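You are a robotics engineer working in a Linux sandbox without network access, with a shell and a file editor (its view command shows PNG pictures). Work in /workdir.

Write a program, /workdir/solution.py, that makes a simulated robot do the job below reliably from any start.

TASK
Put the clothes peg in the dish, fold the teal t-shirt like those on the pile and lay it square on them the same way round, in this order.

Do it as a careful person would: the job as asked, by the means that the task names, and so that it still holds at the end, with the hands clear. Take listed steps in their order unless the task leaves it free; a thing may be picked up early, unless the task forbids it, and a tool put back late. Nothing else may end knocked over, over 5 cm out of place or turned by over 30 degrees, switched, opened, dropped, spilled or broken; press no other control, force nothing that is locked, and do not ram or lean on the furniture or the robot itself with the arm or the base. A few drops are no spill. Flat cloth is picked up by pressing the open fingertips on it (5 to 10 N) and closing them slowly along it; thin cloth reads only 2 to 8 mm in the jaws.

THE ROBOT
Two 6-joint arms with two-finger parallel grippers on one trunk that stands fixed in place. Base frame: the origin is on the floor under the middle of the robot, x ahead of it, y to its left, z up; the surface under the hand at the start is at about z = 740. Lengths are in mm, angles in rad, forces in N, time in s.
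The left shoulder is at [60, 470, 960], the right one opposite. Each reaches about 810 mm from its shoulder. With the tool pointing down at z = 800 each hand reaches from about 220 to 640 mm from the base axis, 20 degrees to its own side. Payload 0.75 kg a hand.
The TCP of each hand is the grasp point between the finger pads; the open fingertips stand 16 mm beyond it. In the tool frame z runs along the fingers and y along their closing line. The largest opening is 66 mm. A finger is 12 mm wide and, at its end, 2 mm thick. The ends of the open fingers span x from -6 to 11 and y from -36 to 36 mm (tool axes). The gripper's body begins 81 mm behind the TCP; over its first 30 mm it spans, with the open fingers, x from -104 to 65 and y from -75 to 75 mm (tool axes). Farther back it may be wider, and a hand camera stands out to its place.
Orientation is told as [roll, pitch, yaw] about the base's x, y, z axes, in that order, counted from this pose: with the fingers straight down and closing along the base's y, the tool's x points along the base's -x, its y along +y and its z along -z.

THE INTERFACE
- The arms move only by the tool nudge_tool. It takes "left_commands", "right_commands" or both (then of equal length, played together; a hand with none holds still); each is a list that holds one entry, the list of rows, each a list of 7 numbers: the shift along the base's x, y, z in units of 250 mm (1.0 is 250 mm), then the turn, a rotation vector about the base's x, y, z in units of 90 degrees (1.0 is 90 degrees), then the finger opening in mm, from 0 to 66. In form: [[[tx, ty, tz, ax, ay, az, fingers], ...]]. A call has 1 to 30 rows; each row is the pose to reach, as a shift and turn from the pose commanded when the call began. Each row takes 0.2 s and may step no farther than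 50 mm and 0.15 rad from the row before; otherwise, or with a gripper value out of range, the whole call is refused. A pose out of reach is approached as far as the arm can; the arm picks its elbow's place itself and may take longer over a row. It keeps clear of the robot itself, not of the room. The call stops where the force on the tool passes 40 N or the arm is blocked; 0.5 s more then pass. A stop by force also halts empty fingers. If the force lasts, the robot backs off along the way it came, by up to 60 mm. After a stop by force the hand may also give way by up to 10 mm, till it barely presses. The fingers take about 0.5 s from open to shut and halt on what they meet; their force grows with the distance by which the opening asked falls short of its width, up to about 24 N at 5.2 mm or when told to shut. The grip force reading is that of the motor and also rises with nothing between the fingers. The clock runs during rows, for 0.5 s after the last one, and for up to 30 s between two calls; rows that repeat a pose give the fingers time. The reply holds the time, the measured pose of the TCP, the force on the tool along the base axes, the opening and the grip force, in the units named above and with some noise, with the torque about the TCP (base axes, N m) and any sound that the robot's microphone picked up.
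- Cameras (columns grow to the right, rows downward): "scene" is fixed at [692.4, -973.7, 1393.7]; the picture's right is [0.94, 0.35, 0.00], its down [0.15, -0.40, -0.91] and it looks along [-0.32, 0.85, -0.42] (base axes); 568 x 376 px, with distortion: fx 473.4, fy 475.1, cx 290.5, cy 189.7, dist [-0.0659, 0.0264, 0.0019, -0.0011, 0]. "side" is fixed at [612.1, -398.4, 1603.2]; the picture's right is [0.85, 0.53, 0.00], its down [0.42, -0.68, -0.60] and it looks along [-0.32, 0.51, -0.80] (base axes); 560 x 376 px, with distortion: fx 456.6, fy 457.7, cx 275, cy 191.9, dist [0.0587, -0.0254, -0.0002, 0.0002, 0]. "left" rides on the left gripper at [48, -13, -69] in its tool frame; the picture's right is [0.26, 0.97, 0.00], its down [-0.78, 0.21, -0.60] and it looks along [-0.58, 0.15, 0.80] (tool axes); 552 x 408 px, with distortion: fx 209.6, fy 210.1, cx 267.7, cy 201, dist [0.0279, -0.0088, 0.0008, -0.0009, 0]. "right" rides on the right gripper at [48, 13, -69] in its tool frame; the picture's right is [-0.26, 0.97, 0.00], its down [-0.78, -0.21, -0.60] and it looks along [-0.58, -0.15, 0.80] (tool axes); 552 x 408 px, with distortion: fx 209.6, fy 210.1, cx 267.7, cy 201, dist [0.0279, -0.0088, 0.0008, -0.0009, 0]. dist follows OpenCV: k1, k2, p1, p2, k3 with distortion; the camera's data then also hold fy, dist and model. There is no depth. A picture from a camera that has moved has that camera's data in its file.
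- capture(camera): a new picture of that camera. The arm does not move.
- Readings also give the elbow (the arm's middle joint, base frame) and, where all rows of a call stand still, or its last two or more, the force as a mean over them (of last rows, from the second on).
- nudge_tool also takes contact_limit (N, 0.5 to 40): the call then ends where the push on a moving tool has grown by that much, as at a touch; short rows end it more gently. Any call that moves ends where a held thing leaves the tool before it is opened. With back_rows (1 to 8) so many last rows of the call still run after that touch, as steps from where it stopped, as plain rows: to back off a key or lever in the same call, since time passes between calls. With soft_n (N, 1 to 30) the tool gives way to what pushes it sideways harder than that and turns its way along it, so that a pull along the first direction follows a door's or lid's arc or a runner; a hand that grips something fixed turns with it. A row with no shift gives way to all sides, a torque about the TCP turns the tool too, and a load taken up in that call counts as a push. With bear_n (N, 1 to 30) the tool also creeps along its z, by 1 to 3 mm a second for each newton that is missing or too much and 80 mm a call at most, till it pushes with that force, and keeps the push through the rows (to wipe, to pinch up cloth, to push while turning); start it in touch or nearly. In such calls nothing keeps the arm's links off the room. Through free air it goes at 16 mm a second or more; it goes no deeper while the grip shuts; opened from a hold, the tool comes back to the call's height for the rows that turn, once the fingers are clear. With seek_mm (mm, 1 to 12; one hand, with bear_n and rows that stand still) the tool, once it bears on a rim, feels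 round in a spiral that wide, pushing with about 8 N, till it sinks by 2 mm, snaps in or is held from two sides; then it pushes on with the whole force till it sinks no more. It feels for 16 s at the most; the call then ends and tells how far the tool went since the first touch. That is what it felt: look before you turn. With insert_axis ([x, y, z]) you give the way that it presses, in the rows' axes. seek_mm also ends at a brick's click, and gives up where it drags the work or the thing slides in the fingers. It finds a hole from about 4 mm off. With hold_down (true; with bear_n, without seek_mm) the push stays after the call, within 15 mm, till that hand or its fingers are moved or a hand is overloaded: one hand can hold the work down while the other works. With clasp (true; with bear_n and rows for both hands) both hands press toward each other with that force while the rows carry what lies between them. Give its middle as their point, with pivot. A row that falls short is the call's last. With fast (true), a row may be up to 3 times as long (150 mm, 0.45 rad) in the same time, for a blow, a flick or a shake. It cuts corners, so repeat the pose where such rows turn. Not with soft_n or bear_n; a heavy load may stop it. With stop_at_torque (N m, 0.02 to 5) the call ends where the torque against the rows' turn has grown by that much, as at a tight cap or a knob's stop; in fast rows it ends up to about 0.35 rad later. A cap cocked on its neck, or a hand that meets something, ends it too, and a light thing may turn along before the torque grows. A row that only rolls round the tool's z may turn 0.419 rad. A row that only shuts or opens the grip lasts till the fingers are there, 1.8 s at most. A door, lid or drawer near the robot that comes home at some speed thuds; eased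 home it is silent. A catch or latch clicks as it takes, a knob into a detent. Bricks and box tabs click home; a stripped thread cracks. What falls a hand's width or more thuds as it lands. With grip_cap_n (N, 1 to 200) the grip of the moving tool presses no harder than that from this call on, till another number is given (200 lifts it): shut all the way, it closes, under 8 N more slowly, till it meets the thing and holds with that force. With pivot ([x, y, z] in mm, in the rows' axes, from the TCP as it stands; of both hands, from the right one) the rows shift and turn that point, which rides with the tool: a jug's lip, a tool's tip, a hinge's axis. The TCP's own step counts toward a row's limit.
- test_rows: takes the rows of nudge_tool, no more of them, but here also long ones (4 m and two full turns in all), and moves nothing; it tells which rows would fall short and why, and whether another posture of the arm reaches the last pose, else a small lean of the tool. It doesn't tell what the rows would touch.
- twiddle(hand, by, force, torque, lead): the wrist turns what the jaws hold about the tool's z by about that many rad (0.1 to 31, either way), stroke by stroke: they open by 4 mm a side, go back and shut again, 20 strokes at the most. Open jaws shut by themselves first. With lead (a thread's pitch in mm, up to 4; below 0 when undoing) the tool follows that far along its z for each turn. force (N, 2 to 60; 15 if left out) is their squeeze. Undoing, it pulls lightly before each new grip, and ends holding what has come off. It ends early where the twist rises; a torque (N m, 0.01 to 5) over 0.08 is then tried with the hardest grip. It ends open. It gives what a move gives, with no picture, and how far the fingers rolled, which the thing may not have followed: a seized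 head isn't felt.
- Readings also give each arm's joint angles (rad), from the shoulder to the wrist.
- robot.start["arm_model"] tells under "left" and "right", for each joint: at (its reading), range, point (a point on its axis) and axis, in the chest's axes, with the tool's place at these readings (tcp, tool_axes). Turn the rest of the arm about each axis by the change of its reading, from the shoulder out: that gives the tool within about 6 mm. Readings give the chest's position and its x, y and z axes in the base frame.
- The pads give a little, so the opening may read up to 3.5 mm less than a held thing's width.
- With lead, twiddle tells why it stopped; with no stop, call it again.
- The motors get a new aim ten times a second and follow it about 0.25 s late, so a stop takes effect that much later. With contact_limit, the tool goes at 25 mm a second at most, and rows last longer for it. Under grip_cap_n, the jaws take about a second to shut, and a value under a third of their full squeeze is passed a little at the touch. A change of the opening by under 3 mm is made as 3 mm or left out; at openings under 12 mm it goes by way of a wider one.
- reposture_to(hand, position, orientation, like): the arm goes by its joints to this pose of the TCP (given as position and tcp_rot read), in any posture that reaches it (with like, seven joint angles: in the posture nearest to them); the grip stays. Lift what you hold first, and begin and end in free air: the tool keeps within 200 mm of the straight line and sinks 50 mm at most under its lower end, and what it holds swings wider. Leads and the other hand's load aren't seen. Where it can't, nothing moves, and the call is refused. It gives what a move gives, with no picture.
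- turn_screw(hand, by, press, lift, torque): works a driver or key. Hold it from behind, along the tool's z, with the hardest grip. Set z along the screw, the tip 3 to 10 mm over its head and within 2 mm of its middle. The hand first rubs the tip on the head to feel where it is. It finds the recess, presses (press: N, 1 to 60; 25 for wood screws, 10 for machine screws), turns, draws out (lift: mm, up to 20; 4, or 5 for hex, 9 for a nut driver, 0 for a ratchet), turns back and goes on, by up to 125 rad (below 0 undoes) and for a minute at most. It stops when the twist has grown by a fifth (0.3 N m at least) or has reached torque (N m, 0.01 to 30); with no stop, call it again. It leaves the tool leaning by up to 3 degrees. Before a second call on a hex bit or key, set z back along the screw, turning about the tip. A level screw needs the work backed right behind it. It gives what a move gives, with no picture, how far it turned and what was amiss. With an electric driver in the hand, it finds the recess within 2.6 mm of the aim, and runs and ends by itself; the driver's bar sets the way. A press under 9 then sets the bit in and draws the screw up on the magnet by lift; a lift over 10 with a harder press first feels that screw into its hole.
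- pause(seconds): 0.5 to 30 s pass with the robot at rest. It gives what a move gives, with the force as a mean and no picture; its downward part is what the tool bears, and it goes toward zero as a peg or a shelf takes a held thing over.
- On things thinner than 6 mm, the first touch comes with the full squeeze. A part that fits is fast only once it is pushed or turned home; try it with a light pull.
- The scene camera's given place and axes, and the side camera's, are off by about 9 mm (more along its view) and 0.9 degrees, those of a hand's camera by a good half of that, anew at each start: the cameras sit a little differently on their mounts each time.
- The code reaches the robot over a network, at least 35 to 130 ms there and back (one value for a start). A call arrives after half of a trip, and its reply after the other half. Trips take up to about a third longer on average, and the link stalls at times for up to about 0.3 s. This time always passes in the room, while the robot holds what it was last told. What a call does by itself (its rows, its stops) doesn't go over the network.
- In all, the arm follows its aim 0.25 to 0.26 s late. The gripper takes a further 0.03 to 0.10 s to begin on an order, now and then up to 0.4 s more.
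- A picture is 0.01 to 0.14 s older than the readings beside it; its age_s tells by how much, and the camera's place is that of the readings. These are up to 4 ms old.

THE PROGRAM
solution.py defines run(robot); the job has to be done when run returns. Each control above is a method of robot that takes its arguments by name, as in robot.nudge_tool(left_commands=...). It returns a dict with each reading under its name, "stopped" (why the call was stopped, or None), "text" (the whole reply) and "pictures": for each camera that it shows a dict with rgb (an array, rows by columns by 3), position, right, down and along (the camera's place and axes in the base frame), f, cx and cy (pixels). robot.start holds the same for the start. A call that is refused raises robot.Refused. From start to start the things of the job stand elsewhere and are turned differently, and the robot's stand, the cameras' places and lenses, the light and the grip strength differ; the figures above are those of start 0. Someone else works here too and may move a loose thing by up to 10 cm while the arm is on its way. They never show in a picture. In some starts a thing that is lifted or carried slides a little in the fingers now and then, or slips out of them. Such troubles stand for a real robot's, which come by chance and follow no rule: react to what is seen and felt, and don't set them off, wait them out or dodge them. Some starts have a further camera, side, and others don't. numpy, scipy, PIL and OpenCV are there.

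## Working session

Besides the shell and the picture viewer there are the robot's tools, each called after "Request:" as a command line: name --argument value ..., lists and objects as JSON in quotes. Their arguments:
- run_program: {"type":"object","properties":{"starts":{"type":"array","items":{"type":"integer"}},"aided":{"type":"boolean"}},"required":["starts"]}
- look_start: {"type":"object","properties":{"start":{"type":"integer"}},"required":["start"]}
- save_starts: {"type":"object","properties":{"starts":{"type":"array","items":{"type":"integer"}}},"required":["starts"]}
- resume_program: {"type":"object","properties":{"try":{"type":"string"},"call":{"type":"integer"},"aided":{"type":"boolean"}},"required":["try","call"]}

Start 0 reads:
time_s: 0.0
left_position: [386.2, 310.1, 991.6]
left_tcp_rot: [0.009, 0.017, -0.004]
left_ft_force: [-0.6, -0.6, 0.0]
left_torque: [0.0, -0.04, 0.0]
left_finger_gap: 66.1
left_gripper_force: 0.0
left_joint angles: [0.456, 0.051, 0.0, 1.738, 0.0, 1.374, 0.452]
left_elbow: [127.1, 437.2, 1257.2]
right_position: [344.3, -72.0, 1004.4]
right_tcp_rot: [-0.019, 0.012, 0.007]
right_ft_force: [0.7, -0.8, 0.1]
right_torque: [0.05, 0.03, 0.04]
right_finger_gap: 66.1
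right_gripper_force: 0.0
right_joint angles: [0.951, 0.49, 0.0, 1.056, 0.0, 1.62, 0.942]
right_elbow: [173.1, -312.1, 1197.0]
chest position: [-0.2, -0.1, 959.8]
chest axes: [[1.0, 0.0, 0.0], [0.0, 1.0, 0.0], [0.0, 0.0, 1.0]]
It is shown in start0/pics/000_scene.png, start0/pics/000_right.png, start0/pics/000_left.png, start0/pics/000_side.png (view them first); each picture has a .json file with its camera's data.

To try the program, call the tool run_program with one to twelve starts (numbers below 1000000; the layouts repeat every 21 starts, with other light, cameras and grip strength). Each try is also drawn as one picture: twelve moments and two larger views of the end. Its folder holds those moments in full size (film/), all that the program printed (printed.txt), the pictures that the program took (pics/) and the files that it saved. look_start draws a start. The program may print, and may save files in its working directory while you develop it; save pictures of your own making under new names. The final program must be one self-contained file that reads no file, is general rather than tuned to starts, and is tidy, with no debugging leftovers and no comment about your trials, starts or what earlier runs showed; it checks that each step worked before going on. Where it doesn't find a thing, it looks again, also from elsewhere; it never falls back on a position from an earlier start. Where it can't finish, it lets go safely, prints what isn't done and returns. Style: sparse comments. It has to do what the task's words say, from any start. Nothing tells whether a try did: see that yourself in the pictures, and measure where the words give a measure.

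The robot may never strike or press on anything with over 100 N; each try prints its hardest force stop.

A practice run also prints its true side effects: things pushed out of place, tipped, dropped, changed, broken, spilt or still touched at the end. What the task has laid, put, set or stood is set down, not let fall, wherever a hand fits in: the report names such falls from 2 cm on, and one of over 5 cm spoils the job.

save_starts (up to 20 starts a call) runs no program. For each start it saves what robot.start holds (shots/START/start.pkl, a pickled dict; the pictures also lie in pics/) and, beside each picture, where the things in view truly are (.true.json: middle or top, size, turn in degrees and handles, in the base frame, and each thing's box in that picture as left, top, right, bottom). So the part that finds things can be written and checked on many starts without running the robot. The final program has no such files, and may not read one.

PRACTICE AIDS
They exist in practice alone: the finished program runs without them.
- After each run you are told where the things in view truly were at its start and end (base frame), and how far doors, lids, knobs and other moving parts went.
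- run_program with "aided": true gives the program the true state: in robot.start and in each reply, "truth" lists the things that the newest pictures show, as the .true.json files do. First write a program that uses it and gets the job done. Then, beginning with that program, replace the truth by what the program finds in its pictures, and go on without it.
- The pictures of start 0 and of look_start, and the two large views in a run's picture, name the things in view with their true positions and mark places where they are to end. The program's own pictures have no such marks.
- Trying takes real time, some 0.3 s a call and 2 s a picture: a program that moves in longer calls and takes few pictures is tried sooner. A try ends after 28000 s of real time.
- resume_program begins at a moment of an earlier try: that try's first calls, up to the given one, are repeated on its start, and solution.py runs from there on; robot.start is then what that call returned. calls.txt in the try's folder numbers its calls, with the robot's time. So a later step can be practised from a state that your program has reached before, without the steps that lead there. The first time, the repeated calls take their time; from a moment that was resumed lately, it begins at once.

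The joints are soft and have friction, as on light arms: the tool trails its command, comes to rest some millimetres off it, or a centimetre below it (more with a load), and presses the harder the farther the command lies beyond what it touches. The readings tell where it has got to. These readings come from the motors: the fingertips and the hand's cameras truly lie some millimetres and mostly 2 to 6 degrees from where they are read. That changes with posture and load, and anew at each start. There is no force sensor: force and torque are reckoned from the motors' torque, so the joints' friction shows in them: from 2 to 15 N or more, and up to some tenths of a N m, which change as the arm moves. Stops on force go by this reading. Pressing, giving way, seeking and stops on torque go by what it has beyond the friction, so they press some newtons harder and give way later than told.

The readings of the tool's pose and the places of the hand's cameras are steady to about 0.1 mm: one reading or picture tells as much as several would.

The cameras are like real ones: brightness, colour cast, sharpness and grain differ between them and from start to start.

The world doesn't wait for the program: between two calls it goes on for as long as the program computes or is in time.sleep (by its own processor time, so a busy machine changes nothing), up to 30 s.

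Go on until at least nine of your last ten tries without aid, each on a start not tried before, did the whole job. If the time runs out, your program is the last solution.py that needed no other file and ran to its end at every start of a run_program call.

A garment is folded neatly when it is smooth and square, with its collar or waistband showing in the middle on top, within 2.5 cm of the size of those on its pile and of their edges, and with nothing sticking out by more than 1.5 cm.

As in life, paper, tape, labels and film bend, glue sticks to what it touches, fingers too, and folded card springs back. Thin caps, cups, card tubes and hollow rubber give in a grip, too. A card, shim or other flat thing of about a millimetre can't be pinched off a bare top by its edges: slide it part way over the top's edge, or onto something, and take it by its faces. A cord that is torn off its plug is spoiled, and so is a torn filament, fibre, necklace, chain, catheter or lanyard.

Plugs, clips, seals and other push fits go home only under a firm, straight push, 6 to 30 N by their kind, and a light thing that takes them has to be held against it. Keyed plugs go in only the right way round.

```bash
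cd /workdir; ls -laR . | head -50; cat start0/pics/*.json; nproc; free -g; python3 -c "import cv2, scipy, numpy; print(cv2.__version__, scipy.__version__, numpy.__version__)"; pip list 2>/dev/null
```

```text
.:
total 16
drwxr-xr-x  4 agent agent 4096 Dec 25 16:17 .
drwxr-xr-x 22 root  root  4096 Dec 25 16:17 ..
drwxr-xr-x  2 agent agent 4096 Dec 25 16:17 pics
drwxr-xr-x  3 agent agent 4096 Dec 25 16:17 start0

./pics:
total 8
drwxr-xr-x 2 agent agent 4096 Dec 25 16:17 .
drwxr-xr-x 4 agent agent 4096 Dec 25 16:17 ..

./start0:
total 12
drwxr-xr-x 3 agent agent 4096 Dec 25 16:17 .
drwxr-xr-x 4 agent agent 4096 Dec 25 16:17 ..
drwxr-xr-x 2 agent agent 4096 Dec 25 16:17 pics

./start0/pics:
total 1112
drwxr-xr-x 2 agent agent   4096 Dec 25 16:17 .
drwxr-xr-x 3 agent agent   4096 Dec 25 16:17 ..
-rw-r--r-- 1 agent agent    274 Jan  1  1970 000_left.json
-rw-r--r-- 1 agent agent 290951 Jan  1  1970 000_left.png
-rw-r--r-- 1 agent agent    276 Jan  1  1970 000_right.json
-rw-r--r-- 1 agent agent 285435 Jan  1  1970 000_right.png
-rw-r--r-- 1 agent agent    274 Jan  1  1970 000_scene.json
-rw-r--r-- 1 agent agent 250362 Jan  1  1970 000_scene.png
-rw-r--r-- 1 agent agent    271 Jan  1  1970 000_side.json
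-rw-r--r-- 1 agent agent 275540 Jan  1  1970 000_side.png
{"position": [338.8, 297.1, 1061.5], "right": [-0.2533, 0.9673, 0.013], "down": [0.7871, 0.1982, 0.5841], "along": [0.5624, 0.1582, -0.8116], "f": 209.6, "cx": 267.7, "cy": 201.0, "fy": 210.1, "dist": [0.0279, -0.0088, 0.0008, -0.0009, 0], "model": "radial", "age_s": 0.038}{"position": [298.1, -58.0, 1075.1], "right": [0.2488, 0.9683, -0.0219], "down": [0.7849, -0.1883, 0.5903], "along": [0.5675, -0.164, -0.8068], "f": 209.6, "cx": 267.7, "cy": 201.0, "fy": 210.1, "dist": [0.0279, -0.0088, 0.0008, -0.0009, 0], "model": "radial", "age_s": 0.029}{"position": [692.4, -973.7, 1393.7], "right": [0.9367, 0.3502, 0.0], "down": [0.1487, -0.3977, -0.9054], "along": [-0.3171, 0.848, -0.4246], "f": 473.4, "cx": 290.5, "cy": 189.7, "fy": 475.1, "dist": [-0.0659, 0.0264, 0.0019, -0.0011, 0], "model": "radial", "age_s": 0.039}{"position": [612.1, -398.4, 1603.2], "right": [0.8505, 0.526, 0.0], "down": [0.419, -0.6774, -0.6046], "along": [-0.318, 0.5142, -0.7965], "f": 456.6, "cx": 275.0, "cy": 191.9, "fy": 457.7, "dist": [0.0587, -0.0254, -0.0002, 0.0002, 0], "model": "radial", "age_s": 0.05}2
               total        used        free      shared  buff/cache   available
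Mem:               3           0           3           0           0           3
Swap:              0           0           0
4.12.0 1.16.1 2.3.5
```

View /workdir/start0/pics/000_scene.png

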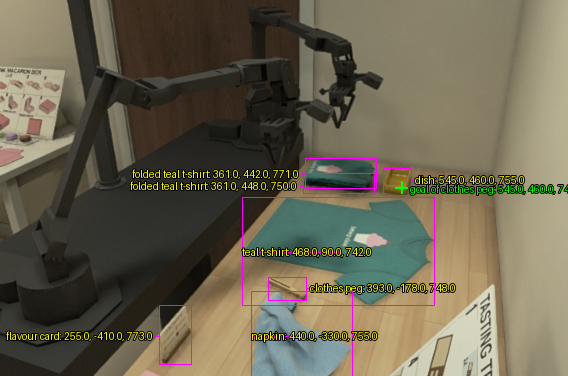

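View /workdir/start0/pics/000_side.png

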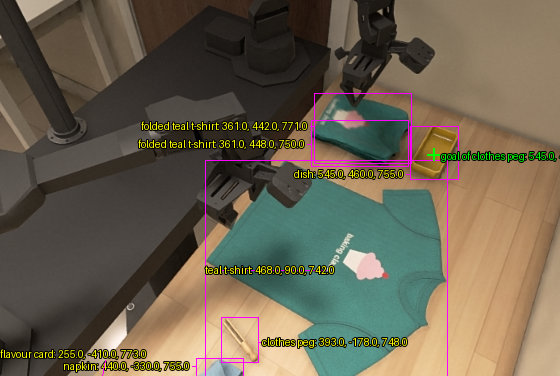

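View /workdir/start0/pics/000_left.png

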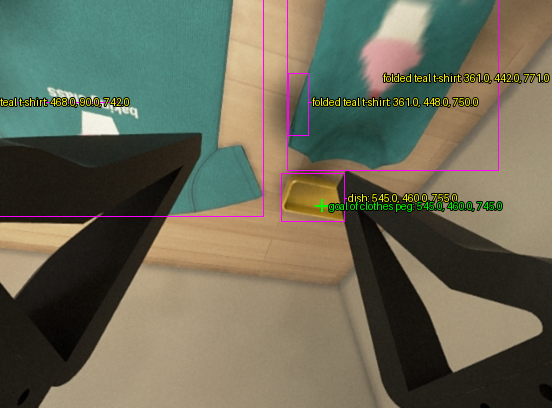

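View /workdir/start0/pics/000_right.png

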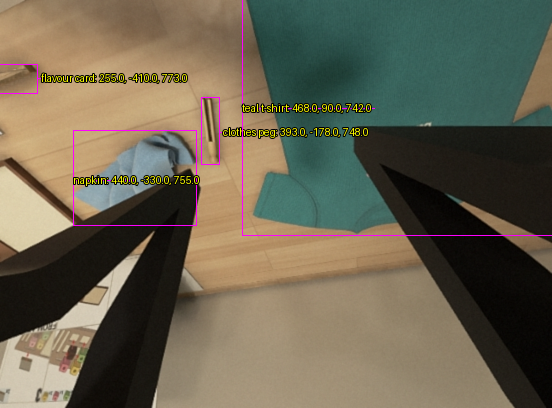

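Request:
save_starts --starts '[0,1,2,3,4,5,6,7,8,9,10,11,12,13,14,15,16,17,18,19]'

```text
shots/0: start.pkl, pics/000_scene.true.json, pics/000_right.true.json, pics/000_left.true.json, pics/000_side.true.json
shots/1: start.pkl, pics/000_scene.true.json, pics/000_right.true.json, pics/000_left.true.json, pics/000_side.true.json
shots/2: start.pkl, pics/000_scene.true.json, pics/000_right.true.json, pics/000_left.true.json, pics/000_side.true.json
shots/3: start.pkl, pics/000_scene.true.json, pics/000_right.true.json, pics/000_left.true.json, pics/000_side.true.json
shots/4: start.pkl, pics/000_scene.true.json, pics/000_right.true.json, pics/000_left.true.json, pics/000_side.true.json
shots/5: start.pkl, pics/000_scene.true.json, pics/000_right.true.json, pics/000_left.true.json, pics/000_side.true.json
shots/6: start.pkl, pics/000_scene.true.json, pics/000_right.true.json, pics/000_left.true.json, pics/000_side.true.json
shots/7: start.pkl, pics/000_scene.true.json, pics/000_right.true.json, pics/000_left.true.json, pics/000_side.true.json
shots/8: start.pkl, pics/000_scene.true.json, pics/000_right.true.json, pics/000_left.true.json, pics/000_side.true.json
shots/9: start.pkl, pics/000_scene.true.json, pics/000_right.true.json, pics/000_left.true.json, pics/000_side.true.json
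shots/10: start.pkl, pics/000_scene.true.json, pics/000_right.true.json, pics/000_left.true.json, pics/000_side.true.json
shots/11: start.pkl, pics/000_scene.true.json, pics/000_right.true.json, pics/000_left.true.json, pics/000_side.true.json
shots/12: start.pkl, pics/000_scene.true.json, pics/000_right.true.json, pics/000_left.true.json, pics/000_side.true.json
shots/13: start.pkl, pics/000_scene.true.json, pics/000_right.true.json, pics/000_left.true.json, pics/000_side.true.json
shots/14: start.pkl, pics/000_scene.true.json, pics/000_right.true.json, pics/000_left.true.json, pics/000_side.true.json
shots/15: start.pkl, pics/000_scene.true.json, pics/000_right.true.json, pics/000_left.true.json, pics/000_side.true.json
shots/16: start.pkl, pics/000_scene.true.json, pics/000_right.true.json, pics/000_left.true.json, pics/000_side.true.json
shots/17: start.pkl, pics/000_scene.true.json, pics/000_right.true.json, pics/000_left.true.json, pics/000_side.true.json
shots/18: start.pkl, pics/000_scene.true.json, pics/000_right.true.json, pics/000_left.true.json, pics/000_side.true.json
shots/19: start.pkl, pics/000_scene.true.json, pics/000_right.true.json, pics/000_left.true.json, pics/000_side.true.json
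```

```bash
cd /workdir; ls shots/0 shots/0/pics shots/1/pics; cat shots/0/pics/000_scene.true.json; echo; python3 -c "
import pickle
s=pickle.load(open('shots/0/start.pkl','rb'))
for k,v in s.items():
    if k=='pictures':
        for c,p in v.items(): print(c,{a:(b if a!='rgb' else b.shape) for a,b in p.items()})
    else: print(k,':',v)
"
```

```text
shots/0:
pics
start.pkl

shots/0/pics:
000_left.json
000_left.png
000_left.true.json
000_right.json
000_right.png
000_right.true.json
000_scene.json
000_scene.png
000_scene.true.json
000_side.json
000_side.png
000_side.true.json

shots/1/pics:
000_left.json
000_left.png
000_left.true.json
000_right.json
000_right.png
000_right.true.json
000_scene.json
000_scene.png
000_scene.true.json
000_side.json
000_side.png
000_side.true.json
{"time_s": 0.0, "things": [{"name": "clothes peg", "centre": [393.0, -178.0, 748.0], "size": [100.0, 14.0, 16.0], "yaw": 162.0, "tilt": 0, "foot_top_z": [740.0, 756.0], "box": [268, 277, 306, 300]}, {"name": "class dish", "top": [545.0, 460.0, 745.0], "size": [142.0, 62.0], "yaw": -90.0}, {"name": "teal t-shirt", "centre": [468.0, 90.0, 742.0], "corners": [[237.0, -76.0, 742.0], [583.0, -162.0, 743.0], [583.0, 342.0, 743.0], [237.0, 257.0, 742.0]], "top_z": 748.0, "own_corners": [[237.0, 257.0, 742.0], [237.0, -76.0, 742.0], [583.0, -162.0, 743.0], [583.0, 342.0, 743.0]], "lies_open": 1.0, "neck": [671.0, 90.0, 742.0], "box": [242, 197, 434, 305]}, {"name": "folded teal t-shirt", "centre": [361.0, 442.0, 771.0], "size": [189.0, 229.0, 21.0], "yaw": -84.0, "tilt": 0, "foot_top_z": [761.0, 782.0], "box": [305, 158, 376, 188]}, {"name": "folded teal t-shirt", "centre": [361.0, 448.0, 750.0], "size": [189.0, 229.0, 21.0], "yaw": -87.0, "tilt": 0, "foot_top_z": [738.0, 762.0], "box": [303, 173, 374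, 193]}, {"name": "dish", "centre": [545.0, 460.0, 755.0], "size": [150.0, 70.0, 30.0], "yaw": -90.0, "tilt": 0, "foot_top_z": [740.0, 770.0], "box": [383, 168, 411, 195]}, {"name": "napkin", "centre": [440.0, -330.0, 755.0], "corners": [[435.0, -487.0, 741.0], [516.0, -452.0, 741.0], [433.0, -225.0, 741.0], [373.0, -246.0, 741.0]], "top_z": 789.0, "own_corners": [[436.0, -238.0, 741.0], [396.0, -324.0, 741.0], [435.0, -487.0, 741.0], [569.0, -301.0, 741.0]], "lies_open": 0.31, "box": [251, 291, 352, 387]}, {"name": "flavour card", "centre": [255.0, -410.0, 773.0], "size": [88.0, 9.0, 67.0], "yaw": -90.0, "tilt": 0, "foot_top_z": [740.0, 807.0], "box": [159, 305, 191, 364]}]}
stopped : None
text : time_s: 0.0
left_position: [386.2, 310.1, 991.6]
left_tcp_rot: [0.009, 0.017, -0.004]
left_ft_force: [-0.6, -0.6, 0.0]
left_torque: [0.0, -0.04, 0.0]
left_finger_gap: 66.1
left_gripper_force: 0.0
left_joint angles: [0.456, 0.051, 0.0, 1.738, 0.0, 1.374, 0.452]
left_elbow: [127.1, 437.2, 1257.2]
right_position: [344.3, -72.0, 1004.4]
right_tcp_rot: [-0.019, 0.012, 0.007]
right_ft_force: [0.7, -0.8, 0.1]
right_torque: [0.05, 0.03, 0.04]
right_finger_gap: 66.1
right_gripper_force: 0.0
right_joint angles: [0.951, 0.49, 0.0, 1.056, 0.0, 1.62, 0.942]
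right_elbow: [173.1, -312.1, 1197.0]
chest position: [-0.2, -0.1, 959.8]
chest axes: [[1.0, 0.0, 0.0], [0.0, 1.0, 0.0], [0.0, 0.0, 1.0]]
time_s : 0.0
left_position : [386.2, 310.1, 991.6]
left_tcp_rot : [0.009, 0.017, -0.004]
left_ft_force : [-0.6, -0.6, 0.0]
left_torque : [0.0, -0.04, 0.0]
left_finger_gap : 66.1
left_gripper_force : 0.0
left_joint angles : [0.456, 0.051, 0.0, 1.738, 0.0, 1.374, 0.452]
left_elbow : [127.1, 437.2, 1257.2]
right_position : [344.3, -72.0, 1004.4]
right_tcp_rot : [-0.019, 0.012, 0.007]
right_ft_force : [0.7, -0.8, 0.1]
right_torque : [0.05, 0.03, 0.04]
right_finger_gap : 66.1
right_gripper_force : 0.0
right_joint angles : [0.951, 0.49, 0.0, 1.056, 0.0, 1.62, 0.942]
right_elbow : [173.1, -312.1, 1197.0]
chest position : [-0.2, -0.1, 959.8]
chest axes : [[1.0, 0.0, 0.0], [0.0, 1.0, 0.0], [0.0, 0.0, 1.0]]
scene {'position': array([ 692.4, -973.7, 1393.7]), 'right': array([0.9367, 0.3502, 0.    ]), 'down': array([ 0.1487, -0.3977, -0.9054]), 'along': array([-0.3171,  0.848 , -0.4246]), 'f': 473.4, 'cx': 290.5, 'cy': 189.7, 'fy': 475.1, 'dist': array([-0.0659,  0.0264,  0.0019, -0.0011,  0.    ]), 'model': 'radial', 'age_s': 0.039, 'rgb': (376, 568, 3)}
right {'position': array([ 298.1,  -58. , 1075.1]), 'right': array([ 0.2488,  0.9683, -0.0219]), 'down': array([ 0.7849, -0.1883,  0.5903]), 'along': array([ 0.5675, -0.164 , -0.8068]), 'f': 209.6, 'cx': 267.7, 'cy': 201.0, 'fy': 210.1, 'dist': array([ 0.0279, -0.0088,  0.0008, -0.0009,  0.    ]), 'model': 'radial', 'age_s': 0.029, 'rgb': (408, 552, 3)}
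left {'position': array([ 338.8,  297.1, 1061.5]), 'right': array([-0.2533,  0.9673,  0.013 ]), 'down': array([0.7871, 0.1982, 0.5841]), 'along': array([ 0.5624,  0.1582, -0.8116]), 'f': 209.6, 'cx': 267.7, 'cy': 201.0, 'fy': 210.1, 'dist': array([ 0.0279, -0.0088,  0.0008, -0.0009,  0.    ]), 'model': 'radial', 'age_s': 0.038, 'rgb': (408, 552, 3)}
side {'position': array([ 612.1, -398.4, 1603.2]), 'right': array([0.8505, 0.526 , 0.    ]), 'down': array([ 0.419 , -0.6774, -0.6046]), 'along': array([-0.318 ,  0.5142, -0.7965]), 'f': 456.6, 'cx': 275.0, 'cy': 191.9, 'fy': 457.7, 'dist': array([ 0.0587, -0.0254, -0.0002,  0.0002,  0.    ]), 'model': 'radial', 'age_s': 0.05, 'rgb': (376, 560, 3)}
arm_model : {'left': {'at': [0.45623, 0.05079, 0.0, 1.73852, 0.0, 1.37323, 0.45221], 'range': [[-3.05433, 3.05433], [-1.81514, 1.22173], [0.0, 0.0], [0.03491, 3.10669], [-3.05433, 3.05433], [-1.8326, 2.19911], [-3.05433, 3.05433]], 'point': [[60.0, 470.0, -48.0], [60.0, 470.0, 0.0], [60.0, 470.0, 0.0], [127.1, 437.1, 296.6], [302.3, 351.1, 253.2], [390.0, 308.1, 231.6], [388.0, 309.0, 126.8]], 'axis': [[0.0, 0.0, -1.0], [0.4405, 0.8978, 0.0], [0.0, 0.0, 0.0], [0.4405, 0.8978, 0.0], [-0.8764, 0.43, 0.2168], [0.4405, 0.8978, 0.0], [0.0188, -0.0092, 0.9998]], 'slides': [False, False, False, False, False, False, False], 'tcp': [386.3, 309.9, 31.8], 'tool_axes': [[-0.9998, 0.0031, 0.018], [0.0033, 1.0, 0.0091], [-0.018, 0.0092, -0.9998]]}, 'right': {'at': [0.95103, 0.49026, 0.0, 1.0554, -0.00035, 1.61879, 0.94335], 'range': [[-3.05433, 3.05433], [-1.81514, 1.22173], [0.0, 0.0], [0.03491, 3.10669], [-3.05433, 3.05433], [-1.8326, 2.19911], [-3.05433, 3.05433]], 'point': [[60.0, -470.0, -48.1], [60.0, -470.0, 0.0], [60.0, -470.0, 0.0], [172.6, -312.2, 236.6], [288.7, -149.5, 241.6], [346.8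, -68.1, 244.1], [345.4, -70.1, 139.4]], 'axis': [[0.0, 0.0, 1.0], [-0.814, 0.5808, 0.0], [0.0, 0.0, 0.0], [-0.814, 0.5808, 0.0], [0.5807, 0.8138, 0.0251], [-0.814, 0.5808, -0.0004], [-0.013, -0.0189, -0.9997]], 'slides': [False, False, False, False, False, False, False], 'tcp': [344.2, -71.9, 44.5], 'tool_axes': [[-0.9999, -0.0068, 0.0124], [-0.007, 0.9998, -0.0188], [-0.0122, -0.0189, -0.9997]]}}
```

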